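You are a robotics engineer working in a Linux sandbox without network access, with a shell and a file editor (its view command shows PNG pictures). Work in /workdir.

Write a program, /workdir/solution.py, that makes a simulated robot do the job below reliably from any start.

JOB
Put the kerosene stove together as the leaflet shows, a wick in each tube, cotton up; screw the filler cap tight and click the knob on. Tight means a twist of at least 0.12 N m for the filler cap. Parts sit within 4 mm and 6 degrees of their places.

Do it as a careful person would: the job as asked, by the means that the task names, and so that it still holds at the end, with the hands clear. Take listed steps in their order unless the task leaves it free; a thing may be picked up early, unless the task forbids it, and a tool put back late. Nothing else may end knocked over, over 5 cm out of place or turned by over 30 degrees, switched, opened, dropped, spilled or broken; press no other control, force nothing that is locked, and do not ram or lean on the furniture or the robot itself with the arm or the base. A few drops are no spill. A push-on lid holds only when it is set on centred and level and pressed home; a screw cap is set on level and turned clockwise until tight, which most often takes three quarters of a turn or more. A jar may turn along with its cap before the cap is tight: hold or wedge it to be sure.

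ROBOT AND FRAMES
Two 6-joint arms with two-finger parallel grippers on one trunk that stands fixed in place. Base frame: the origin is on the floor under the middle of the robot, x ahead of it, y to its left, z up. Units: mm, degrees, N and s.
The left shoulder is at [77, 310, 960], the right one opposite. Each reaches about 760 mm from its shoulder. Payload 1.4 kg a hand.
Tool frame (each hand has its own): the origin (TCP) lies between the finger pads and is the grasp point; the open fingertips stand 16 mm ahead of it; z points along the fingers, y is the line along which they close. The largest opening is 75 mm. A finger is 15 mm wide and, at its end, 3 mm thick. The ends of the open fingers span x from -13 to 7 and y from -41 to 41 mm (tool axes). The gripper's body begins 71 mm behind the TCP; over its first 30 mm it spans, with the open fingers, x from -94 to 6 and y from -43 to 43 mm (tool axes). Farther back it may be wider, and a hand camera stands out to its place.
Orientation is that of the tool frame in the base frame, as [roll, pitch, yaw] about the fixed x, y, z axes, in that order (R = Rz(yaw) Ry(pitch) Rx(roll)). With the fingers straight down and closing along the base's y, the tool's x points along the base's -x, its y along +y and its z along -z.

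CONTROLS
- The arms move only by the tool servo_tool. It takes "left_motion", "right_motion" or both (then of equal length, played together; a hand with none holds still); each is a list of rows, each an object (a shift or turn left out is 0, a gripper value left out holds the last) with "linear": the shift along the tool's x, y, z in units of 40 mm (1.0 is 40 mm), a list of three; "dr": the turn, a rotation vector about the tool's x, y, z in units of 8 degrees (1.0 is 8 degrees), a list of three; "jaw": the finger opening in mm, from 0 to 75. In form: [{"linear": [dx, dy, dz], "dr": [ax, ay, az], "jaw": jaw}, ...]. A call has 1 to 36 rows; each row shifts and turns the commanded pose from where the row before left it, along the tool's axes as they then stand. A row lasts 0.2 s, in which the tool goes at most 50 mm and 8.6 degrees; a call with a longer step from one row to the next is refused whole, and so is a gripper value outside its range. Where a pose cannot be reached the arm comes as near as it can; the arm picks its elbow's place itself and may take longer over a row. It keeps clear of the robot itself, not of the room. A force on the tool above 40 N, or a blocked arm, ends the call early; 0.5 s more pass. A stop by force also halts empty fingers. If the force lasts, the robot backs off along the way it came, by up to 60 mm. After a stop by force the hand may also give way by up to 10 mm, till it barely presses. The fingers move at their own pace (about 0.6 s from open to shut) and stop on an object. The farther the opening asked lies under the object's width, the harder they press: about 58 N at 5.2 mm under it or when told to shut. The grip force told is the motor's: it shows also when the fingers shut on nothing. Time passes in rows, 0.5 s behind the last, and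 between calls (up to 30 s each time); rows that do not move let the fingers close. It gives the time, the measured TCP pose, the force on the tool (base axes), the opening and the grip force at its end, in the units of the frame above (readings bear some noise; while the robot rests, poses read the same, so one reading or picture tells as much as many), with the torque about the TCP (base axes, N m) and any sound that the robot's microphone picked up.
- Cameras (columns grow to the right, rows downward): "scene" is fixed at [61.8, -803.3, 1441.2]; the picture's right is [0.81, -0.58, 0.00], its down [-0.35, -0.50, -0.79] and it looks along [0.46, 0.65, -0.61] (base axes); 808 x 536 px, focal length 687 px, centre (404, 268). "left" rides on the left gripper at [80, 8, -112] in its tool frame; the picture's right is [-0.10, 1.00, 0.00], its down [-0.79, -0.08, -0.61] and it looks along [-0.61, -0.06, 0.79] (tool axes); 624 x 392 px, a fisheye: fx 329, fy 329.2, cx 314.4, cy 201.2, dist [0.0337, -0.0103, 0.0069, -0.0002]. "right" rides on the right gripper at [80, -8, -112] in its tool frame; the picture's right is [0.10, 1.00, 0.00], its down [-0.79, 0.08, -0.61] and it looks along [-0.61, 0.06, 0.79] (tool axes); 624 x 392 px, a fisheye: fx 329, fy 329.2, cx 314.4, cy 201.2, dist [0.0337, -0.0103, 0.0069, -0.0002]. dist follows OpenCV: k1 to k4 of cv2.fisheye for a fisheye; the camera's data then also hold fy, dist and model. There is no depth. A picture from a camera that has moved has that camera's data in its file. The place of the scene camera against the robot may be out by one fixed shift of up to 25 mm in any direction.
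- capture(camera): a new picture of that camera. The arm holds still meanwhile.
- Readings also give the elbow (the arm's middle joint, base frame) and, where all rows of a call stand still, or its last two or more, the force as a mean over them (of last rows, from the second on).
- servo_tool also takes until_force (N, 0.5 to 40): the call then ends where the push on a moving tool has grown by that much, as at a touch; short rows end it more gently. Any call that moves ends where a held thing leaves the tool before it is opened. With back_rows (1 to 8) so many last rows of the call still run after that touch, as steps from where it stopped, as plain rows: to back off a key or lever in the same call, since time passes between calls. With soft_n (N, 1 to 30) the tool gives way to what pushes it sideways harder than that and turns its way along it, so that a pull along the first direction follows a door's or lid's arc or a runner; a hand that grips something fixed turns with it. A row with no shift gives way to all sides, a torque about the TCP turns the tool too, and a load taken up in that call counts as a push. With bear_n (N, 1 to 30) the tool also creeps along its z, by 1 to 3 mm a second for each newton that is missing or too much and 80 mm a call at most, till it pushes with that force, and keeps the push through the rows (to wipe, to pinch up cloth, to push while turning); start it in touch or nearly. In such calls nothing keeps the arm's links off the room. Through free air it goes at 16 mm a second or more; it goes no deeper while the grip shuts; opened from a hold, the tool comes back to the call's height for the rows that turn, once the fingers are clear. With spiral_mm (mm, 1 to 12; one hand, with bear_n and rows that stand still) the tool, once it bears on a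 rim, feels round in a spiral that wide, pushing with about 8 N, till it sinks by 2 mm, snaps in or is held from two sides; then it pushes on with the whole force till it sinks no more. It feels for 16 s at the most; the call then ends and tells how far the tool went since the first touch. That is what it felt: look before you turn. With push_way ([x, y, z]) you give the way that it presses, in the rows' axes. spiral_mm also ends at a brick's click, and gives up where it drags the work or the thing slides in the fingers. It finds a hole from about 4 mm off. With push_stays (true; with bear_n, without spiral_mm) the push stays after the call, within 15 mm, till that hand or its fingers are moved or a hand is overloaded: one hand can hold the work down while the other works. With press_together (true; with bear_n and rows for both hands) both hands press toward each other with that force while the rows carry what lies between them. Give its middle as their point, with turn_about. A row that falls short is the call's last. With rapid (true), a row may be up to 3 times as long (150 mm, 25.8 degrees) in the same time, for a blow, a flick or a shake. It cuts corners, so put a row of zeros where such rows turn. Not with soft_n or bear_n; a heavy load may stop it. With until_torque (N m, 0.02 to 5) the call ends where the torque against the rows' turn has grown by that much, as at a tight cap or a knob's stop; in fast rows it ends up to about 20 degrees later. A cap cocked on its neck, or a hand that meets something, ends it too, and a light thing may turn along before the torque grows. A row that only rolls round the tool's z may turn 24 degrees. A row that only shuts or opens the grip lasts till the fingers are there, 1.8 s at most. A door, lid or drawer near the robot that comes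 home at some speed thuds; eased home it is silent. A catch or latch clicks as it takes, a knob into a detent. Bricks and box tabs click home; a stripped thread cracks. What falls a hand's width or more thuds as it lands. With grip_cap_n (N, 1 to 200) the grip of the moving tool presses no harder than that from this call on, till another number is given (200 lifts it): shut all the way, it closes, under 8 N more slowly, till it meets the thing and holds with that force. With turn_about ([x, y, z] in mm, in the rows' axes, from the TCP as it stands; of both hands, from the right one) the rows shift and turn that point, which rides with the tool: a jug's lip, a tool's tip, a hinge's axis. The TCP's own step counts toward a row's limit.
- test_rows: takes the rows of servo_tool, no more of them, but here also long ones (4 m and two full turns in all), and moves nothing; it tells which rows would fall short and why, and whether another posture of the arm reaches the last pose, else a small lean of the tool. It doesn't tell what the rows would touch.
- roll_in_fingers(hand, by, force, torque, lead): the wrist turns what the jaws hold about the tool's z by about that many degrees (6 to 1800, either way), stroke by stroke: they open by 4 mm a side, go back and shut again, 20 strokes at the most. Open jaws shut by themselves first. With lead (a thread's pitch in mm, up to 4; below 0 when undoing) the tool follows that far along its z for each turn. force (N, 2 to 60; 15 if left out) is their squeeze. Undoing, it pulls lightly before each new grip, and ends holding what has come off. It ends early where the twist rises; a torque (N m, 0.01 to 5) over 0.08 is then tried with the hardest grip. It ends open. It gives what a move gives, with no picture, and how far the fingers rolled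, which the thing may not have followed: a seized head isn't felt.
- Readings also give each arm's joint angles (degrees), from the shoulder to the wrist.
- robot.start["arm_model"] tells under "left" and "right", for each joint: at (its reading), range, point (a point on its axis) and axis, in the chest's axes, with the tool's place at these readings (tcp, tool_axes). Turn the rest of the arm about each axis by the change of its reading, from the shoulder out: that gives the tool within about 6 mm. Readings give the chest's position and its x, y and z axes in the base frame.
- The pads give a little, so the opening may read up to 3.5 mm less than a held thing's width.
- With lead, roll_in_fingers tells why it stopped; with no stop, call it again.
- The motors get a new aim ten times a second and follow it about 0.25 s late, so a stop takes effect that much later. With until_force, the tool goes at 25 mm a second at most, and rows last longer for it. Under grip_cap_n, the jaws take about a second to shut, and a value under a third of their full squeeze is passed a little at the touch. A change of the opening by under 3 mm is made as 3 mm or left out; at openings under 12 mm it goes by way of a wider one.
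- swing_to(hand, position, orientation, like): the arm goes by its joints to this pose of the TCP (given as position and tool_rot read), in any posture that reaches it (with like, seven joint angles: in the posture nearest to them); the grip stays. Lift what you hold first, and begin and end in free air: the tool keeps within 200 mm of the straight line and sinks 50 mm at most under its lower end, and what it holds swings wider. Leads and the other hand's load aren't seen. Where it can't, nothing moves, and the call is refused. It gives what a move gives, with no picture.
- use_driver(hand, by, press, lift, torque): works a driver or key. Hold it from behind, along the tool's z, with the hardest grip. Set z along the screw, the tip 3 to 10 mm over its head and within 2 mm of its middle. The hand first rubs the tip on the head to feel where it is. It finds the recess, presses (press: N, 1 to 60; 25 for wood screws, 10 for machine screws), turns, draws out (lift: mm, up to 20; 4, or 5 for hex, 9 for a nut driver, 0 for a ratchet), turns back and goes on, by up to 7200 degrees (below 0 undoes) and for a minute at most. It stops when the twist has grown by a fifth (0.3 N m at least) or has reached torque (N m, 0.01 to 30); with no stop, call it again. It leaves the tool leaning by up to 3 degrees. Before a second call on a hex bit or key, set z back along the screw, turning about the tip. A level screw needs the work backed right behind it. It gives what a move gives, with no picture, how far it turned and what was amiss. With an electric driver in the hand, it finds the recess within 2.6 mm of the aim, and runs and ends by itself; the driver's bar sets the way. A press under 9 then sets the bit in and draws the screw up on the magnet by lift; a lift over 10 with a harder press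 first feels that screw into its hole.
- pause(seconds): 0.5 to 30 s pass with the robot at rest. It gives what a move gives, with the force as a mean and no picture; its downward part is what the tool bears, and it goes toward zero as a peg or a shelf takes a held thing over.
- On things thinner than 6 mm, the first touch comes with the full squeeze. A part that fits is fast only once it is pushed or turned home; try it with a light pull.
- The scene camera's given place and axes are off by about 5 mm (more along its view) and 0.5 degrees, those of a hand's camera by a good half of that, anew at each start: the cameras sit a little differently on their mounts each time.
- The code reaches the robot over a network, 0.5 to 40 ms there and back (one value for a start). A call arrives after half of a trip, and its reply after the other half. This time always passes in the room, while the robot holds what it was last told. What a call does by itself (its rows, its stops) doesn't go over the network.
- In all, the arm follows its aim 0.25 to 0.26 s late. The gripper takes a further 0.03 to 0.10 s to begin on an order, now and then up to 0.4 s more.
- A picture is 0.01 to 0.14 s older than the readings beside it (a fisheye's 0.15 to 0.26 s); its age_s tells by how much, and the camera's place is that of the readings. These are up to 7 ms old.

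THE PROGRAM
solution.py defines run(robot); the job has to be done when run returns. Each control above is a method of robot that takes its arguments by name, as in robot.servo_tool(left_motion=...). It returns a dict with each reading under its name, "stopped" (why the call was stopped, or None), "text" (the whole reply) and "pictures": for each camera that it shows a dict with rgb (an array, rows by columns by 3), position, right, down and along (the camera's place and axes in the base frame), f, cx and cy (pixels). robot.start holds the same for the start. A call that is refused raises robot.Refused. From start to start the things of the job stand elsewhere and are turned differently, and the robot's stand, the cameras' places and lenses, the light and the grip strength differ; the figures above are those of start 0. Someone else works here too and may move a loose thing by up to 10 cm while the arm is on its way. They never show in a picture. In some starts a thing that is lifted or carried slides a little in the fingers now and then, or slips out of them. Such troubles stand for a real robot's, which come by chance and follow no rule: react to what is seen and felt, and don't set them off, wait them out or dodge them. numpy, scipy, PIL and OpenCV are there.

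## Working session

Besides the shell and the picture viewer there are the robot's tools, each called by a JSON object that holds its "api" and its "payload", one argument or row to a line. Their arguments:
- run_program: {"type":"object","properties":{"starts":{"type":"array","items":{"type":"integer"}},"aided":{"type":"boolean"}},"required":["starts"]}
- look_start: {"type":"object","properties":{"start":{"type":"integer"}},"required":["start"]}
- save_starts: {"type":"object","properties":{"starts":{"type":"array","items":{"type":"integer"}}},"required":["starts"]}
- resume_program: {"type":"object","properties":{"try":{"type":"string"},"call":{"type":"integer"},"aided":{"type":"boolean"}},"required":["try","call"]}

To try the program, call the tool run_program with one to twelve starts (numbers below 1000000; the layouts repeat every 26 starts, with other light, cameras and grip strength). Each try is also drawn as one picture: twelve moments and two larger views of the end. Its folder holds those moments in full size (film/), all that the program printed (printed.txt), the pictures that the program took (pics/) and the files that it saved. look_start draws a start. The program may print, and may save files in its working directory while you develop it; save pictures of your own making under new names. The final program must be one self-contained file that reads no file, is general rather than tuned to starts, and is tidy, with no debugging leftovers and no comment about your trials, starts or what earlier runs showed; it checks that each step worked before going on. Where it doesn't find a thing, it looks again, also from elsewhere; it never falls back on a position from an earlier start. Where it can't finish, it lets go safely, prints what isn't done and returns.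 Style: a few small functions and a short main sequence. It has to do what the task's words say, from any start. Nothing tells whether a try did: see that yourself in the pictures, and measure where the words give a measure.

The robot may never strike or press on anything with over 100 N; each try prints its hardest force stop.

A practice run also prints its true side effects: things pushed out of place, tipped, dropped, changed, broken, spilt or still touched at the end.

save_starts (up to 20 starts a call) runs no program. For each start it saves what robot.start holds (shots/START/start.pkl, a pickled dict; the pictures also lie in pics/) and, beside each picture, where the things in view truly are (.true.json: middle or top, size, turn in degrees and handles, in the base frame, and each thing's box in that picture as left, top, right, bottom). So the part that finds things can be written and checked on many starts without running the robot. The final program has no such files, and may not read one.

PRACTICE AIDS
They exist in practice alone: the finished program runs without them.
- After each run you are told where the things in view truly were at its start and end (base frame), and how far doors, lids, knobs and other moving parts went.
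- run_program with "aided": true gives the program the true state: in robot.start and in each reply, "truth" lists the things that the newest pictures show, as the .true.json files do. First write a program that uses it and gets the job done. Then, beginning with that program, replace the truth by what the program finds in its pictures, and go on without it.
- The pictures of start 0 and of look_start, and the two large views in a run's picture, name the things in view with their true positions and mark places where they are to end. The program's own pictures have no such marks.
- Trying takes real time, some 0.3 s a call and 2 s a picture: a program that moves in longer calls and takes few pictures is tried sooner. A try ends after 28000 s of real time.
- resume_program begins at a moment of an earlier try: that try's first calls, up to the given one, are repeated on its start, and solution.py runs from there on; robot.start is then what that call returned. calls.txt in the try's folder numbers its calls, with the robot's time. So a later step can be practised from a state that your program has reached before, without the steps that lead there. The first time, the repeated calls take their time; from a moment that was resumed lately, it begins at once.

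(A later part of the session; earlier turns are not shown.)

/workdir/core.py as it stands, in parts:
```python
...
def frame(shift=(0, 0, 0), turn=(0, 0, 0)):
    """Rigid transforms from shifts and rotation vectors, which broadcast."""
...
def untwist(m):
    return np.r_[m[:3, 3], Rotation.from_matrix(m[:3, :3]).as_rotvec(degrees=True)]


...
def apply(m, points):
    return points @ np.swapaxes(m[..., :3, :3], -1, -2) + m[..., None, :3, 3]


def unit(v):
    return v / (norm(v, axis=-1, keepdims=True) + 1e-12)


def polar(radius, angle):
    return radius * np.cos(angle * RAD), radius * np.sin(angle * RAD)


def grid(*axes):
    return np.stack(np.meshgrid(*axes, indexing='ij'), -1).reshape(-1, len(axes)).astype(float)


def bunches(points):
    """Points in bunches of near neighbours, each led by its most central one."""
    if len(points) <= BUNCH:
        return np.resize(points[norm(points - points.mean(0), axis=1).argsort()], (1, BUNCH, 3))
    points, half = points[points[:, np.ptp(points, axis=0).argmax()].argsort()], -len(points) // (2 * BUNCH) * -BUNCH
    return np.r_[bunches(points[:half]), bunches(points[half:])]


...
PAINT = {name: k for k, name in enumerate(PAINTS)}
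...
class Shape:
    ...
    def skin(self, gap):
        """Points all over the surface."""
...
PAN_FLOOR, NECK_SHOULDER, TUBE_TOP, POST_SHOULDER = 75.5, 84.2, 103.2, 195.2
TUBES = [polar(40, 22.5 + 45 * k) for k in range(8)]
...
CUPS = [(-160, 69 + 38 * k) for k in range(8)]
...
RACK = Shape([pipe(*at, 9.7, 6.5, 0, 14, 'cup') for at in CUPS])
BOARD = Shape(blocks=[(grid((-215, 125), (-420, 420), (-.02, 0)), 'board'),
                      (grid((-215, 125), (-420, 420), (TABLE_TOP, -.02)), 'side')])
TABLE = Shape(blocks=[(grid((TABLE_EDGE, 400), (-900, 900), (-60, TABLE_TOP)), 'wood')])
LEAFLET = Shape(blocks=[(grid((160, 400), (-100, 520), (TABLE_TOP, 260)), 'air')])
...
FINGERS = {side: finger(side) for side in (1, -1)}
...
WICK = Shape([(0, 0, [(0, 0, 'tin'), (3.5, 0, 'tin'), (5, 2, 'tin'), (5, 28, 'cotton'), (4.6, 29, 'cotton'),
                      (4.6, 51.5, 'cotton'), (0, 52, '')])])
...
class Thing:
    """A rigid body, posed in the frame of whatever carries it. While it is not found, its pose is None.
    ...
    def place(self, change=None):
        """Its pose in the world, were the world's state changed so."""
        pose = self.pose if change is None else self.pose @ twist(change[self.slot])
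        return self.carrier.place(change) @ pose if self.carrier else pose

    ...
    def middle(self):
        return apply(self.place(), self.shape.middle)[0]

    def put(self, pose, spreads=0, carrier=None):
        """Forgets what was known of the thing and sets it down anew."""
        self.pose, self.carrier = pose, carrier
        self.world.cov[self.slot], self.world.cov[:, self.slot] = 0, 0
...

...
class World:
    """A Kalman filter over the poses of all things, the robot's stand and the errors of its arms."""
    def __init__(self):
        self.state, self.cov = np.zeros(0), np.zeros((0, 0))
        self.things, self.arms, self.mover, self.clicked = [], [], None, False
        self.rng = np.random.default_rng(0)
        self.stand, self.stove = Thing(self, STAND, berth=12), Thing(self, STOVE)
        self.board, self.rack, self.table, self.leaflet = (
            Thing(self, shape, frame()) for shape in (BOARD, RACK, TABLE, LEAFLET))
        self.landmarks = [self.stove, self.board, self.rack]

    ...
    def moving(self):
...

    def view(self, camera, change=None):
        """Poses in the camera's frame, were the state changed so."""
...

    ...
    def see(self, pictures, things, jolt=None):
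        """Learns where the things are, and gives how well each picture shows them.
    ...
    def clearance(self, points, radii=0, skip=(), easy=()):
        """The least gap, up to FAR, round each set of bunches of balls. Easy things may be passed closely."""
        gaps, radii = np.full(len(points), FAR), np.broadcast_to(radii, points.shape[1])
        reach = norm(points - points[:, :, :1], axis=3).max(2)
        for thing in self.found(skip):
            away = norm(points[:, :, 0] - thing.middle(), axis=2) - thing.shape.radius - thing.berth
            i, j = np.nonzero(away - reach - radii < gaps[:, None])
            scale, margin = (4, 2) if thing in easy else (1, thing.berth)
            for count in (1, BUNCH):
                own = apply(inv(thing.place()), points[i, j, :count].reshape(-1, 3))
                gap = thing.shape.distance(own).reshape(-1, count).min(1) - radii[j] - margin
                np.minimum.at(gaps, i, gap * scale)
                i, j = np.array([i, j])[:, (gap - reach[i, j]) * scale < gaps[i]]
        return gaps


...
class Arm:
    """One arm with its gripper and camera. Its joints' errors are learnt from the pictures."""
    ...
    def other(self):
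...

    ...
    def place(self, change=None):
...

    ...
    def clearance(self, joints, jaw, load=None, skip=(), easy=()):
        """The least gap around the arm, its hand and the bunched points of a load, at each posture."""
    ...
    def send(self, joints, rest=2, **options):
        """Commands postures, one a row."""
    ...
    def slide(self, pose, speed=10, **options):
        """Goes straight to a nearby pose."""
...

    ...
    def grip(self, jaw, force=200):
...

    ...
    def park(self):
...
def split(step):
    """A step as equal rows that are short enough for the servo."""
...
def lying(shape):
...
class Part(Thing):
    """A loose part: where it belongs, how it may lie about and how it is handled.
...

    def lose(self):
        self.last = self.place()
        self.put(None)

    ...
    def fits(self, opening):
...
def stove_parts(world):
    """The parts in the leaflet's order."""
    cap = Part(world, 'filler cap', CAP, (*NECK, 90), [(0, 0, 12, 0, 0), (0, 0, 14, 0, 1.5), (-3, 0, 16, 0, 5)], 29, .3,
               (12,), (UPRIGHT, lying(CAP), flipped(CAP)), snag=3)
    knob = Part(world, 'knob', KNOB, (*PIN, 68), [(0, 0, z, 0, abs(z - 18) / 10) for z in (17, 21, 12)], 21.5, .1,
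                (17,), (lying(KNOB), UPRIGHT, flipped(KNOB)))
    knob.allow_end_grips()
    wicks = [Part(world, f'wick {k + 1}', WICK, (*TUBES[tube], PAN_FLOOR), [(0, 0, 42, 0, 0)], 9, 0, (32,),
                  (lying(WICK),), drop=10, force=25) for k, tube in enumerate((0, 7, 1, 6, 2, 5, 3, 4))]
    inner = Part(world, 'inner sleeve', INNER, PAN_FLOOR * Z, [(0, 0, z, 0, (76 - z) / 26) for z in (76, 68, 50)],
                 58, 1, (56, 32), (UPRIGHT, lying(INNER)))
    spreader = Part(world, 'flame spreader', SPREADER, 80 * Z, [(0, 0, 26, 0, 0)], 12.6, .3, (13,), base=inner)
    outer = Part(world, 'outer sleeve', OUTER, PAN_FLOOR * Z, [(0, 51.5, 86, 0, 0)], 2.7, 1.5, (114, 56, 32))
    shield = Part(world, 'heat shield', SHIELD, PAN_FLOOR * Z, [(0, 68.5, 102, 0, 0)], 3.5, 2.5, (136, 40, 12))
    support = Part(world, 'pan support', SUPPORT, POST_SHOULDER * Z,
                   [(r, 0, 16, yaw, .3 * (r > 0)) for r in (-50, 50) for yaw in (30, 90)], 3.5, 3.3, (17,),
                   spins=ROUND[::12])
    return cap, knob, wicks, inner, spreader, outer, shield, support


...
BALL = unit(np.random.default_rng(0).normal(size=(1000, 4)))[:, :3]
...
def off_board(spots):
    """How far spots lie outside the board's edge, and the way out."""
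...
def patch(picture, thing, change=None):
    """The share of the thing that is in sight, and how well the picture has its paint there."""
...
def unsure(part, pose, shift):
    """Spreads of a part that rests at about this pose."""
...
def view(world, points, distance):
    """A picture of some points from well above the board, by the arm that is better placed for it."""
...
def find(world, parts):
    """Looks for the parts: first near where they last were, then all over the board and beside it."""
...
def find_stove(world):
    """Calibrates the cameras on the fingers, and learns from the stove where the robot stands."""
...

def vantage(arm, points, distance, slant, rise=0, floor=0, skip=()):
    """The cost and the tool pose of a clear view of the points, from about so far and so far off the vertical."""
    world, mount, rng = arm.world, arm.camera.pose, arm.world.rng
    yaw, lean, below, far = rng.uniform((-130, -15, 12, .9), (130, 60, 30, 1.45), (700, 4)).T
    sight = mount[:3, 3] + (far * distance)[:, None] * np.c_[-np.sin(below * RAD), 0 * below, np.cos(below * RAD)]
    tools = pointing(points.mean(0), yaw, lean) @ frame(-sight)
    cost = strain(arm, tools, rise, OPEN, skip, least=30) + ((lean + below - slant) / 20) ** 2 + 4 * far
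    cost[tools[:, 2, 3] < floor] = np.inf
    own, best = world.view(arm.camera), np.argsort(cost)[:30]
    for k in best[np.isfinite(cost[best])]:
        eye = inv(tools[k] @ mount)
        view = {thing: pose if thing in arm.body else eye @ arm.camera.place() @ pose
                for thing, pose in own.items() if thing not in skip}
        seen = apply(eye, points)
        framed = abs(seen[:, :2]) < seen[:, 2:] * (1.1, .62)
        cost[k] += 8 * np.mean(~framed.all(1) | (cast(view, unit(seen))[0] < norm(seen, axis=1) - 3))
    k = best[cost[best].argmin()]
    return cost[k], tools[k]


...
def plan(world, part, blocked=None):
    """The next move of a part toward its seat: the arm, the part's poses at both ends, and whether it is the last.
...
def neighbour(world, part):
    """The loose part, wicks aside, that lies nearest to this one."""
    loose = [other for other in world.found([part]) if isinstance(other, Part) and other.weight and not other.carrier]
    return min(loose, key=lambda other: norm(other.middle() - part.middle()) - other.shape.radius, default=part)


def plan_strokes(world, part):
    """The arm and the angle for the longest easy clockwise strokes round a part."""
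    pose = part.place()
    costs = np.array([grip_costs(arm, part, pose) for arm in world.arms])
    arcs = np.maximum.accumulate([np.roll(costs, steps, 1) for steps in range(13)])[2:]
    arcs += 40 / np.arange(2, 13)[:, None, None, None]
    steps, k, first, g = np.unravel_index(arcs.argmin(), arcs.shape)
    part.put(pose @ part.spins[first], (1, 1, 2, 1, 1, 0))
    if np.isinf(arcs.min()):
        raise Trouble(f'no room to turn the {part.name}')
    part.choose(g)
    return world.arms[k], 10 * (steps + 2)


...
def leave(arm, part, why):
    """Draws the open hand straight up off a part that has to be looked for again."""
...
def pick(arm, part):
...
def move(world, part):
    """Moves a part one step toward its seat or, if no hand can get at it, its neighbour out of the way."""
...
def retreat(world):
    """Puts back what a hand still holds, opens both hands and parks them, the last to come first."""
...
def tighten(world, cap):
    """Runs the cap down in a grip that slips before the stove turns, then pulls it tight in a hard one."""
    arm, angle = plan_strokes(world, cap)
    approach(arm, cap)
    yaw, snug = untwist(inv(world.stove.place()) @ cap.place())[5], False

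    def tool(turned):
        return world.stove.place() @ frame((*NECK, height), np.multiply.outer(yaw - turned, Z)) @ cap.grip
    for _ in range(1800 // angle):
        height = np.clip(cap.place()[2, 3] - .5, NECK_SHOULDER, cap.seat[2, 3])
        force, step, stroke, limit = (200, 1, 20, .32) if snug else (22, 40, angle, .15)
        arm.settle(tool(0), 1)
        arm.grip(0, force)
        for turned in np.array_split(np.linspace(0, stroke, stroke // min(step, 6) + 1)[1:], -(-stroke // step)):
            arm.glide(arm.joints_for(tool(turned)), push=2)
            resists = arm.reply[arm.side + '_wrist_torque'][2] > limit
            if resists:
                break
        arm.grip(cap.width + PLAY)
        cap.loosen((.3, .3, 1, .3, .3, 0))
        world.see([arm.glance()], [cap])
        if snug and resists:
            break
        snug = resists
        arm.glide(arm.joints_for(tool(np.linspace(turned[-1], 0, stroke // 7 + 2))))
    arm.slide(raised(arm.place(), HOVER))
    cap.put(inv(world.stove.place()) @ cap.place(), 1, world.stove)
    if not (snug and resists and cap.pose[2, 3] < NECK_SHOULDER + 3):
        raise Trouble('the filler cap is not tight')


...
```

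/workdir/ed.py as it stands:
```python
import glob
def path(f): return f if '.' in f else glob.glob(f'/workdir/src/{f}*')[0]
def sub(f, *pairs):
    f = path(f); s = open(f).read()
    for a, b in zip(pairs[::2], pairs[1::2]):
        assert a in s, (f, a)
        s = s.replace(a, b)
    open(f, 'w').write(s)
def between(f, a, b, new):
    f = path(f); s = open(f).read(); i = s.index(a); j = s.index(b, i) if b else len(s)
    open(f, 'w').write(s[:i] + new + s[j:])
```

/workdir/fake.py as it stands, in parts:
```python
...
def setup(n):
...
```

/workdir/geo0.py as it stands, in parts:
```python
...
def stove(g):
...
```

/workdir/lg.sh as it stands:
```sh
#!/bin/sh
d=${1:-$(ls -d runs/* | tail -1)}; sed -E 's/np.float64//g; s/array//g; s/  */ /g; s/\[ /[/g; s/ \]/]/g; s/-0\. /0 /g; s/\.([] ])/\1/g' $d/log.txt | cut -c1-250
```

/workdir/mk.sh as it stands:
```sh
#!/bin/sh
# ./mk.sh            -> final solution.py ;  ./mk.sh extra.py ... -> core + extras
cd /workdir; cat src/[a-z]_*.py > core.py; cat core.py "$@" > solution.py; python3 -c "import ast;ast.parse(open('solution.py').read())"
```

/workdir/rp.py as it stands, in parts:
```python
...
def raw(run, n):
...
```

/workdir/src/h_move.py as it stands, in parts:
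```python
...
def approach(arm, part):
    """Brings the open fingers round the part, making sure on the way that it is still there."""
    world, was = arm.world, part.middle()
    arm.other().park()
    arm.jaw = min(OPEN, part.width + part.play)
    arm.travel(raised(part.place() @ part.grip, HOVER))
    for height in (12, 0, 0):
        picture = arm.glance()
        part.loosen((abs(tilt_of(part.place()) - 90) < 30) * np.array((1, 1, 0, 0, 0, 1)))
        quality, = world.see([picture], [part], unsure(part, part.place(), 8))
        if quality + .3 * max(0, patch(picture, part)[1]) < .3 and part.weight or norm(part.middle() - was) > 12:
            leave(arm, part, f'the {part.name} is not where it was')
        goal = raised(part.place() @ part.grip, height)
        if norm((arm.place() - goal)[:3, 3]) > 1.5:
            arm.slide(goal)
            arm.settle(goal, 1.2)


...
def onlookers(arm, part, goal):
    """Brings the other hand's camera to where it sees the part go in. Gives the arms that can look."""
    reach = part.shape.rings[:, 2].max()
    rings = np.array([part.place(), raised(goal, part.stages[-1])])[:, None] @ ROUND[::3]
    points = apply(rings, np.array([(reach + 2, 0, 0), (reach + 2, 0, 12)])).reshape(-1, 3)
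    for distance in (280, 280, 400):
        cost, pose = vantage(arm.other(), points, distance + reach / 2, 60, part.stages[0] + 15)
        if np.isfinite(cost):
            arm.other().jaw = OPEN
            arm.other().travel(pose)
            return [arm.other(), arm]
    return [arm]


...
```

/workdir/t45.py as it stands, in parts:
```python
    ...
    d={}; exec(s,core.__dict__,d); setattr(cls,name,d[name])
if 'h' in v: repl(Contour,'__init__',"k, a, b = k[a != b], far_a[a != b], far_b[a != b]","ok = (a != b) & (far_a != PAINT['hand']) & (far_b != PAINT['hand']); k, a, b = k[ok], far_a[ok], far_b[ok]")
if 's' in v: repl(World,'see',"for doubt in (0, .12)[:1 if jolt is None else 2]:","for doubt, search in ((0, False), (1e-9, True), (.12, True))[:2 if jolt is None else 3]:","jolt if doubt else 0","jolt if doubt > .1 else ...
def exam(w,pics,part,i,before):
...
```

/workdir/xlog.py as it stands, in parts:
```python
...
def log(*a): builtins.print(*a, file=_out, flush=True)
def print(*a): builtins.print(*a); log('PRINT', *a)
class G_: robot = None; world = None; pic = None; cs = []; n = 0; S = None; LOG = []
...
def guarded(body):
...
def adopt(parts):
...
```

```bash
cd /workdir && export OMP_NUM_THREADS=1 && python3 - <<'E'
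from ed import *
sub('c_see', "        k, a, b = k[a != b], far_a[a != b], far_b[a != b]\n",
"""        shaded = ((far_a == PAINT['hand']) | (far_b == PAINT['hand'])) & (things[0].shape not in FINGERS.values())
        k, a, b = (values[(a != b) & ~shaded] for values in (k, far_a, far_b))
""")
sub('g_plan', "def vantage(arm, points, distance, slant, rise=0, floor=0, skip=()):\n    \"\"\"The cost and the tool pose of a clear view of the points, from about so far and so far off the vertical.\"\"\"",
"def vantage(arm, points, distance, slant, along=0 * Z, rise=0, floor=0, skip=()):\n    \"\"\"The cost and the tool pose of a clear view of the points: from about so far and so far off the vertical,\n    and along a given line if it can be.\"\"\"",
"    cost[tools[:, 2, 3] < floor] = np.inf\n",
"    cost -= 4 * abs(unit((tools @ mount)[:, :3, 3] - points.mean(0)) @ along)\n    cost[tools[:, 2, 3] < floor] = np.inf\n",
"    part.put(pose @ part.spins[first], (1, 1, 2, 1, 1, 0))\n", "    part.put(inv(part.base.place()) @ pose @ part.spins[first], (.5, .5, 2, 1, 1, 0), part.base)\n")
sub('h_move', "distance + reach / 2, 60, part.stages[0] + 15)", "distance + reach / 2, 60, arm.place()[:3, 1], part.stages[0] + 15)",
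"""        quality, = world.see([picture], [part], unsure(part, part.place(), 8))
        if quality + .3 * max(0, patch(picture, part)[1]) < .3 and part.weight or norm(part.middle() - was) > 12:
""", """        quality, = world.see([picture], [part], unsure(part, part.place(), 8) if loose else None)
        if loose and quality + .3 * max(0, patch(picture, part)[1]) < .3 or norm(part.middle() - was) > 12:
""",
"    world, was = arm.world, part.middle()\n", "    world, was, loose = arm.world, part.middle(), not part.lodged\n",
)
E
sed -n 1,40p src/h_move.py
```

```text
# ---------------------------------------------------------------- moving parts

SLIP = 3, .3, 3, 1, 6, 1  # spreads of a slide in the fingers


def approach(arm, part):
    """Brings the open fingers round the part, making sure on the way that it is still there."""
    world, was, loose = arm.world, part.middle(), not part.lodged
    arm.other().park()
    arm.jaw = min(OPEN, part.width + part.play)
    arm.travel(raised(part.place() @ part.grip, HOVER))
    for height in (12, 0, 0):
        picture = arm.glance()
        part.loosen((abs(tilt_of(part.place()) - 90) < 30) * np.array((1, 1, 0, 0, 0, 1)))
        quality, = world.see([picture], [part], unsure(part, part.place(), 8) if loose else None)
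        if loose and quality + .3 * max(0, patch(picture, part)[1]) < .3 or norm(part.middle() - was) > 12:
            leave(arm, part, f'the {part.name} is not where it was')
        goal = raised(part.place() @ part.grip, height)
        if norm((arm.place() - goal)[:3, 3]) > 1.5:
            arm.slide(goal)
            arm.settle(goal, 1.2)


def leave(arm, part, why):
    """Draws the open hand straight up off a part that has to be looked for again."""
    rise = (part.place() @ part.grip)[2, 3] + HOVER - arm.place()[2, 3]
    part.lose()
    arm.grip(min(OPEN, part.width + part.play))
    arm.slide(raised(arm.place(), rise))
    raise Trouble(why)


def pick(arm, part):
    approach(arm, part)
    miss = untwist(inv(arm.place()) @ part.place() @ part.grip)
    arm.grip(0, part.force)
    if not part.fits(arm.width):
        leave(arm, part, f'the grip on the {part.name} failed')
    arm.load, part.source, arm.world.clicked = part, part.place(), False
    part.put(twist(miss * (1, 0, 1, 0, 1, 0)) @ inv(part.grip), (.7, .3, .7, .7, 1.5, .7), arm)
```

```bash
cd /workdir && export OMP_NUM_THREADS=1 && python3 - <<'E'
from ed import *
sub('h_move', "    world, was, loose = arm.world, part.middle(), not part.lodged\n", "    world, was, loose = arm.world, part.middle(), not part.lodged()\n",
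"""unsure(part, part.place(), 8) if loose else None)
        if loose and quality + .3 * max(0, patch(picture, part)[1]) < .3 or norm(part.middle() - was) > 12:
""", """unsure(part, part.place(), 8 if loose else 3))
        if loose and (quality + .3 * max(0, patch(picture, part)[1]) < .3 or norm(part.middle() - was) > 12):
""")
sub('e_parts', "    def lose(self):", '''    def lodged(self):
        """Whether it sits on the stove or in a cup, where it cannot be shoved about."""
        return bool(self.carrier) or norm(self.middle()[:2] - CUPS, axis=1).min() < 8

    def lose(self):''')
sub('g_plan', "if isinstance(other, Part) and other.weight and not other.carrier]", "if isinstance(other, Part) and not other.lodged()]",
 "The loose part, wicks aside, that lies", "The loose part that lies")
sub('i_main', """        arm.grip(0, force)
""", """        arm.grip(0, force)
        if not cap.fits(arm.width):
            leave(arm, cap, 'the filler cap is not on the neck')
""", "    cap.put(inv(world.stove.place()) @ cap.place(), 1, world.stove)\n", "",
"yaw, snug = untwist(inv(world.stove.place()) @ cap.place())[5], False", "yaw, snug = untwist(cap.pose)[5], False")
E
for r in 116 128; do ./lg.sh runs/032_start$r | grep -B4 -A7 "PRINT" | cut -c1-170 | head -75; done
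```

```text
< plan 24.6s left pick(yaw -4 lean -7) place(yaw -140 lean -35) pad [1.7 0 14.5] w 29.0+16 final True [-89.4 28.3 90]
> pick c32 filler cap left
 p16 c35 l filler cap 0.26* 0.30 d [0 0 0 0 0 0] at [-230.5 93.9 2.4] true[0.5 0.1 0.6] t31/29
 p17 c38 l filler cap 0.00 0.00* d [0 0 0 0 0 0] at [-230.5 93.9 2.4] true[0.5 0.1 0.6] t31/29
PRINT the filler cap is not where it was; trying again
> retreat c40
> survey c45
 p18 identify filler cap 1.00 [-231.1 93.8 2.9] true[1.1 0.2 0.1] t31/29
 p19 identify filler cap 1.00 [-230.4 94 2.2] true[0.4 0 0.8] t31/29
< survey 14.7s filler+
> plan c49 filler cap
< plan 23.6s left pick(yaw -9 lean -6) place(yaw -140 lean -35) pad [1.7 0 14.5] w 29.0+16 final True [-89.5 28.5 90]
> pick c49 filler cap left
 p20 c52 l filler cap 0.48* 0.20 d [1 0.9 0.3 -0.9 0 -0.7] at [-229.5 94.9 3.1] true[-0.5 -0.9 -0.1] t31/29
 p21 c54 l filler cap 0.00 0.00* d [0 0 0 0 0 -0] at [-229.6 94.8 3] true[-0.4 -0.8 -0] t31/29
PRINT the filler cap is not where it was; trying again
> retreat c56
> survey c61
 p22 identify filler cap 1.00 [-230.6 93.5 2.8] true[0.6 0.5 0.2] t31/29
 p23 identify filler cap 0.98 [-230.7 93.7 3] true[0.7 0.3 -0] t31/29
< survey 17.1s filler+
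> plan c65 filler cap
< plan 11.6s left pick(yaw -7 lean -16) place(yaw -140 lean -45) pad [2.1 0 16.1] w 29.0+16 final True [-89.3 28.5 90]
--
 p260 c716 l pan support 0.70* 0.70 d [0.2 0.1 0.6 -0.1 0 -0.2] at [-11.9 350.6 53.9] true[0.9 -0.6 -0.9] t0/0
< pick 31.8s width 3.6 force 51.7
> insert c716 pan support left
 NOTE call 717 stopped in row 5 (left hand): the held thing left the tool; the commanded pose is now the measured one ['stopped in row 5 (left hand): the held thing left 
PRINT the left arm was stopped: stopped in row 5 (left hand): the held thing left the tool; the commanded pose is now the measured one; trying again
> retreat c717
> survey c722
 p261 identify pan support 0.95 [-5.9 348.8 12.7] true[-0.1 -0.8 0.3] t0/0
 p262 identify pan support 0.92 [-6.4 348.7 12.9] true[0.4 -0.7 0.1] t0/0
< survey 11.3s pan+
> plan c726 pan support
< plan 0.4s left pick(yaw 12 lean 30) place(yaw -31 lean 30) pad [0 -50 16] w 3.5+16 final True [0 -0.5 195.2]
> pick c726 pan support left
 p263 c728 l pan support 0.05* 0.05 d [0 0 0 0 0 0] at [-6.4 348.7 12.9] true[18.4 -83.7 0.1] t0/0
PRINT the pan support is not where it was; trying again
> retreat c730
> survey c735
 p264 identify pan support 1.00 [12 265 12.5] true[0 0 0.5] t0/0
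 p265 identify pan support 0.96 [11.7 265.4 13] true[0.3 -0.4 -0] t0/0
< survey 11.8s pan+
> plan c739 pan support
< plan 0.4s left pick(yaw 15 lean 30) place(yaw -31 lean 30) pad [0 -50 16] w 3.5+16 final True [-0.3 -0.8 195.2]
--
 p266 c741 l pan support 0.66* 0.67 d [-0.3 0.1 -0.2 0 0 0] at [11.8 265.8 12.9] true[0.2 -0.8 0.1] t0/0
 p267 c744 l pan support 0.67* 0.67 d [0 -0.2 0.1 0 0 0.1] at [11.6 265.8 13] true[0.4 -0.8 -0] t0/0
 p268 c746 l pan support 0.68* 0.67 d [0 -0.1 0 0 0 -0] at [11.6 265.7 13.1] true[0.4 -0.7 -0.1] t0/0
 NOTE call 748 stopped in row 5 (left hand): the held thing left the tool; the commanded pose is now the measured one ['stopped in row 5 (left hand): the held thing left 
PRINT the left arm was stopped: stopped in row 5 (left hand): the held thing left the tool; the commanded pose is now the measured one; trying again
> retreat c748
> survey c753
 p269 identify pan support 1.00 [13.5 265.3 12.5] true[-0.5 -0.3 0.5] t0/0
 p270 identify pan support 0.98 [13.6 265.3 12.7] true[-0.6 -0.3 0.3] t0/0
< survey 11.6s pan+
> plan c757 pan support
< plan 0.4s left pick(yaw 16 lean 30) place(yaw -31 lean 30) pad [0 -50 16] w 3.5+16 final True [0.1 -0.1 195.2]
> pick c152 knob right
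 p42 c154 r knob 0.76* 0.76 d [-2.8 0.4 -0.4 0 0 -0] at [-242.1 6.7 2.4] true[3.1 -0.7 -0.4] t180/180
 p43 c157 r knob 0.73* 0.77 d [0.5 -0.1 -0.2 0 0 0] at [-241.8 6.5 2.7] true[2.8 -0.5 -0.7] t180/180
 p44 c161 r knob 0.00 0.00* d [0 0 0 0 0 -0] at [-241.9 6.7 2.7] true[2.9 -0.7 -0.7] t180/180
PRINT the knob is not where it was; trying again
> retreat c163
> survey c169
 p45 identify knob 1.07 [-238.9 4.6 2.8] true[-0.1 1.4 -0.8] t180/180
 p46 identify knob 1.09 [-239.1 5.1 2.8] true[0.1 0.9 -0.8] t180/180
< survey 12.5s knob+
> plan c173 knob
< plan 143.4s right pick(yaw 110 lean 50) place(yaw -36 lean -40) pad [2.3 0 10.1] w 21.5+8 final False [-165.7 -210.8 11.3]
```

```bash
cd /workdir && python3 - <<'E'
import cv2,numpy as np
ims=[cv2.resize(cv2.imread(f'runs/032_start{r}/o{n:03d}.jpg'),None,fx=.5,fy=.5,interpolation=cv2.INTER_AREA) for r,n in ((116,16),(116,17),(128,43),(128,44))]
cv2.imwrite('v/a.png',np.vstack([np.hstack(ims[:2]),np.hstack(ims[2:])]))
E
```

```text
(no output)
```

View /workdir/v/a.png

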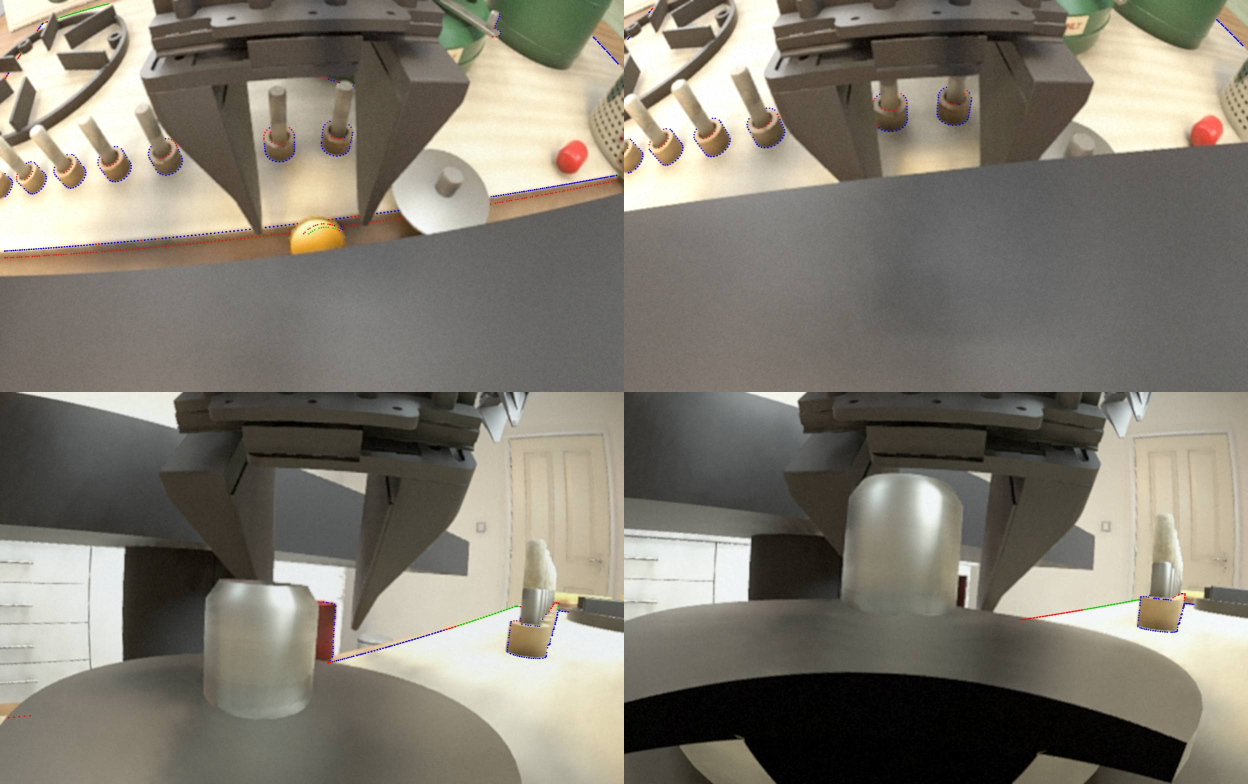

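```bash
cd /workdir && export OMP_NUM_THREADS=1 && python3 - <<'E'
from ed import *
sub('h_move', """        if loose and (quality + .3 * max(0, patch(picture, part)[1]) < .3 or norm(part.middle() - was) > 12):
""", """        share, paint = patch(picture, part)
        if loose and (share > .4 and quality + .3 * max(0, paint) < .3 or norm(part.middle() - was) > 12):
""")
E
./mk.sh
cat > t46.py <<'E'
from fake import *
import fake
n=sys.argv[1]; rng=np.random.default_rng(int(n))
for trial in range(int(sys.argv[2])):
    robot,world,parts=setup(n); k=rng.integers(8); wicks=parts[2:10]
    for p in parts[:2+k]: p.put(p.seat,0,p.base)
    w=wicks[k]
    while True:
        spot=np.r_[np.array(CUPS[k])+rng.normal(0,30,2),0]; pose=frame(spot,rng.uniform(0,360)*Z)@w.rests[0]
        if off_board(spot)[0]<-10 and world.clearance(apply(pose,bunches(WICK.skin(4)))[None],0,[w,world.board,world.table,*world.moving()])[0]>0: break
    w.put(pose); t=time.time(); fake.VERB=1; print(n,k,spot,end=' ')
    try:
        for _ in range(3):
            if w.carrier is not w.base: core.move(world,w)
    except Trouble as e: print('##',e,end='')
    print(f' {time.time()-t:.0f}s',flush=True)
E
(timeout 300 python3 t46.py 8 4 & timeout 300 python3 t46.py 10 4; wait)
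```

```text
10 6 [-134.3  311.3    0. ]  none none## no grip for the wick 7 2s
10 7 [-182.8  354.4    0. ]  none pan:l(-30,20)(-25,20)*[ -2. 269.]~ none none## no grip for the wick 8 4s
8 5 [-200.1  218.2    0. ]  none pan:l(-25,10)(-25,10)*[ -2. 269.]~ none none## no grip for the wick 6 6s
10 5 [-141.1  251.9    0. ]  none none## no grip for the wick 6 2s
8 2 [-137.   143.4    0. ]  none none## no grip for the wick 3 3s
10 2 [-200.9   89.7    0. ]  none pan:l(-30,20)(-25,20)*[ -2. 269.]~ none none## no grip for the wick 3 3s
8 3 [-179.6  201.3    0. ]  none none## no grip for the wick 4 3s
8 1 [-116.8   81.9    0. ]  none pan:l(-25,10)(-25,10)*[ -2. 269.]~ none none## no grip for the wick 2 6s
```

```bash
cd /workdir && export OMP_NUM_THREADS=1 && python3 - <<'E'
from ed import *
sub('d_world', "scale, margin = (4, 2) if thing in easy else (1, thing.berth)", "scale, margin = (4, thing.berth + 2) if thing in easy else (1, thing.berth)",
"""        self.board, self.rack, self.table, self.leaflet = (
            Thing(self, shape, frame()) for shape in (BOARD, RACK, TABLE, LEAFLET))
""", """        self.board, self.table = (Thing(self, shape, frame(), berth=-2) for shape in (BOARD, TABLE))
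        self.rack, self.leaflet = Thing(self, RACK, frame()), Thing(self, LEAFLET, frame())
""")
sub('e_parts', """    wicks = [Part(world, f'wick {k + 1}', WICK, (*TUBES[tube], PAN_FLOOR), [(0, 0, 42, 0, 0)], 9, 0, (32,),
                  (lying(WICK),), drop=10, force=25) for k, tube in enumerate((0, 7, 1, 6, 2, 5, 3, 4))]
""", """    pads = [(0, 0, 42, 0, 0), (5, 0, 40, 0, 4), (-5, 0, 40, 0, 4)]
    wicks = [Part(world, f'wick {k + 1}', WICK, (*TUBES[tube], PAN_FLOOR), pads, 9, 0, (32,), (lying(WICK),),
                  drop=10, force=25) for k, tube in enumerate((0, 7, 1, 6, 2, 5, 3, 4))]
""")
E
./mk.sh; (timeout 500 python3 t46.py 8 6 & timeout 500 python3 t46.py 10 6; wait)
cat > x12.py <<'E'
def body(robot):
    world = World(); world.stand.put(frame((-450, 0, -752)))
    world.arms = [Arm(robot, world, side) for side in ('left', 'right')]
    cap, knob, wicks, *rest = stove_parts(world); rng = np.random.default_rng(int(robot.start['left_position'][1]))
    find_stove(world)
    for wick, cup in zip(wicks, CUPS): wick.put(frame((*cup, 0)), .3)
    adopt([cap, knob, *rest]); find(world, [cap, knob, *rest])
    for w in wicks[::2]:
        arm, pose, goal, final = plan(world, w); w.put(pose, unsure(w, pose, 2)); pick(arm, w)
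        arm.slide(frame((*polar(rng.uniform(4, 22), rng.uniform(0, 360)), -10)) @ arm.place())
        arm.grip(30); arm.load = None; w.lose(); arm.send([], rest=8); arm.park(); spot = w.last[:3, 3] * (1, 1, 0)
        for pts, d in ((spot + grid((-120, -40, 40, 120), (-100, 0, 100), (10,)), 380), (spot + 40 * BALL[:60] * (.8, .8, .3), 280)):
            view(world, pts, d); log('DATA', G_.n, w.name, spot, [(np.array(t['centre']) - G_.S, t['tilt'], t['yaw']) for t in robot.truth if 'wick' in t['name'] and t['tilt'] > 20])
    retreat(world)
run = guarded(body)
E
./mk.sh dev.py xlog.py x12.py
```

```text
8 5 [-200.1  218.2    0. ]  wick:r(104,45)(140,-45)[5s] 5s
8 2 [-137.   143.4    0. ]  wick:l(67,-25)(-90,65)[5s] 5s
8 3 [-179.6  201.3    0. ]  none none## no grip for the wick 4 5s
10 6 [-134.3  311.3    0. ]  wick:l(-16,30)(-70,30)*[-190.  -19.][12s] wick:r(-70,-25)(40,65)[4s] 16s
10 7 [-182.8  354.4    0. ]  wick:r(6,60)(140,-30)[7s] 8s
10 5 [-141.1  251.9    0. ]  none none## no grip for the wick 6 3s
8 1 [-116.8   81.9    0. ]  wick:r(53,-0)(88,-0)*[ -41. -195.][13s] wick:r(-92,-35)(-0,55)[4s] 18s
10 2 [-200.9   89.7    0. ]  wick:r(94,10)(-44,10)*[-205.  -75.][11s] wick:r(-44,-25)(20,65)[4s] 16s
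10 4 [-191.6  217.5    0. ]  wick:r(152,-30)(30,60)[4s] 5s
10 1 [-203.5   44.6    0. ]  wick:r(7,35)(-100,-55)[4s] 6s
8 0 [-152.3   19.8    0. ]  wick:r(102,-5)(-92,-5)*[ -41. -195.][13s] wick:r(-92,-30)(10,60)[5s] 19s
8 7 [-185.8  267.8    0. ]  wick:l(48,10)(-70,10)*[-190.  -19.][19s]~ wick:r(-70,-30)(-0,60)[6s] 26s
```

{"api": "run_program", "payload": {
  "starts": [130,131,136],
  "aided": true
}}

```text
start 130: the program ran to its end; ended at 238 s after 95 calls; force stops 0; side effects: none; picture: runs/033_start130/film.png
truly, at the start (base frame, mm): stove wick middle [425.0, 205.0, 778.0], turned -90.0 degrees; stove wick middle [425.0, 167.0, 778.0], turned -90.0 degrees; stove wick middle [425.0, 129.0, 778.0], turned -90.0 degrees; stove wick middle [425.0, 91.0, 778.0], turned -90.0 degrees; stove wick middle [425.0, 53.0, 778.0], turned -90.0 degrees; stove wick middle [425.0, 15.0, 778.0], turned -90.0 degrees; stove wick middle [425.0, -23.0, 778.0], turned -90.0 degrees; stove wick middle [425.0, -61.0, 778.0], turned -90.0 degrees; inner burner sleeve middle [598.0, -541.0, 796.0], turned 82.0 degrees; outer burner sleeve middle [393.0, -440.0, 800.0], turned -47.0 degrees; heat shield middle [697.0, -401.0, 808.0], turned 84.0 degrees; flame spreader middle [393.0, -289.0, 766.0], turned -89.0 degrees; pan support middle [590.0, 125.0, 765.0], turned -90.0 degrees; filler cap middle [377.0, -50.0, 761.0], turned -49.0 degrees; lever knob middle [408.0, -106.0, 763.0], turned 103.0 degrees; cream work board middle [540.0, -130.0, 753.0], turned -90.0 degrees
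truly, at the end (base frame, mm): stove wick middle [425.0, 205.0, 778.0], turned -90.0 degrees; stove wick middle [444.0, 204.0, 757.0], turned -23.0 degrees; stove wick middle [425.0, 129.0, 778.0], turned -90.0 degrees; stove wick middle [413.0, 101.0, 778.0], turned -91.0 degrees; stove wick middle [425.0, 53.0, 778.0], turned -90.0 degrees; stove wick middle [444.0, 20.0, 778.0], turned -90.0 degrees; stove wick middle [425.0, -23.0, 778.0], turned -90.0 degrees; stove wick middle [435.0, -44.0, 778.0], turned -89.0 degrees; inner burner sleeve middle [598.0, -541.0, 796.0], turned 82.0 degrees; outer burner sleeve middle [393.0, -440.0, 800.0], turned -47.0 degrees; heat shield middle [697.0, -401.0, 808.0], turned 84.0 degrees; flame spreader middle [393.0, -289.0, 766.0], turned -89.0 degrees; pan support middle [590.0, 125.0, 765.0], turned -90.0 degrees; filler cap middle [377.0, -50.0, 761.0], turned -49.0 degrees; lever knob middle [413.0, -105.0, 763.0], turned 22.0 degrees

start 131: the program ran to its end; ended at 231 s after 94 calls; force stops 0; side effects: none; picture: runs/033_start131/film.png
truly, at the start (base frame, mm): stove wick middle [325.0, 355.0, 778.0], turned -90.0 degrees; stove wick middle [325.0, 317.0, 778.0], turned -90.0 degrees; stove wick middle [325.0, 279.0, 778.0], turned -90.0 degrees; stove wick middle [325.0, 241.0, 778.0], turned -90.0 degrees; stove wick middle [325.0, 203.0, 778.0], turned -90.0 degrees; stove wick middle [325.0, 165.0, 778.0], turned -90.0 degrees; stove wick middle [325.0, 127.0, 778.0], turned -90.0 degrees; stove wick middle [325.0, 89.0, 778.0], turned -90.0 degrees; inner burner sleeve middle [470.0, -387.0, 796.0], turned -61.0 degrees; outer burner sleeve middle [302.0, -267.0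, 800.0], turned 145.0 degrees; heat shield middle [519.0, -216.0, 808.0], turned 8.0 degrees; flame spreader middle [273.0, -78.0, 766.0], turned 5.0 degrees; pan support middle [470.0, 357.0, 765.0], turned -4.0 degrees; filler cap middle [297.0, 50.0, 761.0], turned 55.0 degrees; lever knob middle [272.0, 163.0, 763.0], turned -6.0 degrees; stove tank middle [483.0, 20.0, 855.0], turned -90.0 degrees
truly, at the end (base frame, mm): stove wick middle [325.0, 355.0, 778.0], turned -90.0 degrees; stove wick middle [319.0, 330.0, 778.0], turned -90.0 degrees; stove wick middle [325.0, 279.0, 778.0], turned -90.0 degrees; stove wick middle [328.0, 235.0, 792.0], turned -90.0 degrees; stove wick middle [324.0, 206.0, 778.0], turned -89.0 degrees; stove wick middle [420.0, 154.0, 757.0], turned 158.0 degrees; stove wick middle [325.0, 127.0, 778.0], turned -90.0 degrees; stove wick middle [319.0, 84.0, 792.0], turned -90.0 degrees; inner burner sleeve middle [470.0, -387.0, 796.0], turned -61.0 degrees; outer burner sleeve middle [302.0, -267.0, 800.0], turned 145.0 degrees; heat shield middle [519.0, -216.0, 808.0], turned 8.0 degrees; flame spreader middle [273.0, -78.0, 766.0], turned 5.0 degrees; pan support middle [470.0, 357.0, 765.0], turned -4.0 degrees; filler cap middle [297.0, 50.0, 761.0], turned 55.0 degrees; lever knob middle [272.0, 170.0, 763.0], turned 80.0 degrees

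start 136: the program ran to its end; ended at 238 s after 93 calls; force stops 0; side effects: none; picture: runs/033_start136/film.png
truly, at the start (base frame, mm): stove wick middle [275.0, 305.0, 778.0], turned -90.0 degrees; stove wick middle [275.0, 267.0, 778.0], turned -90.0 degrees; stove wick middle [275.0, 229.0, 778.0], turned -90.0 degrees; stove wick middle [275.0, 191.0, 778.0], turned -90.0 degrees; stove wick middle [275.0, 153.0, 778.0], turned -90.0 degrees; stove wick middle [275.0, 115.0, 778.0], turned -90.0 degrees; stove wick middle [275.0, 77.0, 778.0], turned -90.0 degrees; stove wick middle [275.0, 39.0, 778.0], turned -90.0 degrees; inner burner sleeve middle [498.0, -418.0, 796.0], turned 84.0 degrees; outer burner sleeve middle [356.0, -341.0, 800.0], turned 176.0 degrees; heat shield middle [506.0, -230.0, 808.0], turned 178.0 degrees; flame spreader middle [243.0, -178.0, 766.0], turned 43.0 degrees; pan support middle [457.0, 293.0, 765.0], turned 85.0 degrees; filler cap middle [229.0, 76.0, 761.0], turned 121.0 degrees; lever knob middle [245.0, -47.0, 763.0], turned -85.0 degrees; stove tank middle [433.0, -30.0, 855.0], turned -90.0 degrees
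truly, at the end (base frame, mm): stove wick middle [275.0, 305.0, 778.0], turned -90.0 degrees; stove wick middle [236.0, 283.0, 757.0], turned -112.0 degrees; stove wick middle [275.0, 229.0, 778.0], turned -90.0 degrees; stove wick middle [307.0, 218.0, 757.0], turned -51.0 degrees; stove wick middle [275.0, 153.0, 778.0], turned -90.0 degrees; stove wick middle [288.0, 142.0, 757.0], turned 117.0 degrees; stove wick middle [275.0, 77.0, 778.0], turned -90.0 degrees; stove wick middle [293.0, 76.0, 757.0], turned -23.0 degrees; inner burner sleeve middle [498.0, -418.0, 796.0], turned 84.0 degrees; outer burner sleeve middle [356.0, -341.0, 800.0], turned 177.0 degrees; heat shield middle [506.0, -230.0, 808.0], turned 178.0 degrees; flame spreader middle [243.0, -178.0, 766.0], turned 43.0 degrees; pan support middle [457.0, 293.0, 765.0], turned 85.0 degrees; filler cap middle [229.0, 76.0, 761.0], turned 121.0 degrees; lever knob middle [247.0, -47.0, 763.0], turned -1.0 degrees
```

```bash
cd /workdir && export OMP_NUM_THREADS=1; ./mk.sh; for r in 130 131 136; do ./lg.sh runs/033_start$r | grep DATA | cut -c1-200; done; python3 - <<'E'
from rp import *
ims=[]
for run in ('033_start130','033_start131','033_start136'):
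    ns=[int(l.split()[1]) for l in open(f'runs/{run}/log.txt') if l.startswith('DATA')]
    for n in (ns[0],ns[-1]): ims.append(np.ascontiguousarray(raw(run,n)[0]['rgb'][::-1,::-1,::-1]))
cv2.imwrite('v/a.png',np.vstack([np.hstack(ims[k:k+2]) for k in (0,2,4)]))
E
```

```text
DATA 9 wick 1 [-149.7 89.3 0] []
DATA 10 wick 1 [-149.7 89.3 0] []
DATA 15 wick 3 [-139.7 149.1 0] []
DATA 16 wick 3 [-139.7 149.1 0] []
DATA 21 wick 5 [-172.3 236.5 0] []
DATA 22 wick 5 [-172.3 236.5 0] []
DATA 27 wick 7 [-152.1 303.2 0] [(([-141., 334., 5]), 90, -23.0)]
DATA 28 wick 7 [-152.1 303.2 0] [(([-141., 334., 5]), 90, -23.0)]
DATA 9 wick 1 [-166.1 63.1 0] []
DATA 10 wick 1 [-166.1 63.1 0] []
DATA 15 wick 3 [-162.7 138.9 0] [(([-65., 134., 5]), 90, 158.0)]
DATA 16 wick 3 [-162.7 138.9 0] [(([-65., 134., 5]), 90, 158.0)]
DATA 21 wick 5 [-158.6 214.8 0] [(([-65., 134., 5]), 90, 158.0)]
DATA 22 wick 5 [-158.6 214.8 0] [(([-65., 134., 5]), 90, 158.0)]
DATA 27 wick 7 [-166.2 310.9 0] [(([-65., 134., 5]), 90, 158.0)]
DATA 28 wick 7 [-166.2 310.9 0] [(([-65., 134., 5]), 90, 158.0)]
DATA 9 wick 1 [-152.3 77.8 0] [(([-142., 106., 5]), 90, -23.0)]
DATA 10 wick 1 [-152.3 77.8 0] [(([-142., 106., 5]), 90, -23.0)]
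DATA 15 wick 3 [-165.6 140.9 0] [(([-147., 172., 5]), 90, 117.0), (([-142., 106., 5]), 90, -23.0)]
DATA 16 wick 3 [-165.6 140.9 0] [(([-147., 172., 5]), 90, 117.0), (([-142., 106., 5]), 90, -23.0)]
DATA 21 wick 5 [-151.4 227.7 0] [(([-128., 248., 5]), 90, -51.0), (([-147., 172., 5]), 90, 117.0), (([-142., 106., 5]), 90, -23.0)]
DATA 22 wick 5 [-151.4 227.7 0] [(([-128., 248., 5]), 90, -51.0), (([-147., 172., 5]), 90, 117.0), (([-142., 106., 5]), 90, -23.0)]
DATA 27 wick 7 [-170.9 303.5 0] [(([-199., 313., 5]), 90, -112.0), (([-128., 248., 5]), 90, -51.0), (([-147., 172., 5]), 90, 117.0), (([-142., 106., 5]), 90, -23.0)]
DATA 28 wick 7 [-170.9 303.5 0] [(([-199., 313., 5]), 90, -112.0), (([-128., 248., 5]), 90, -51.0), (([-147., 172., 5]), 90, 117.0), (([-142., 106., 5]), 90, -23.0)]
```

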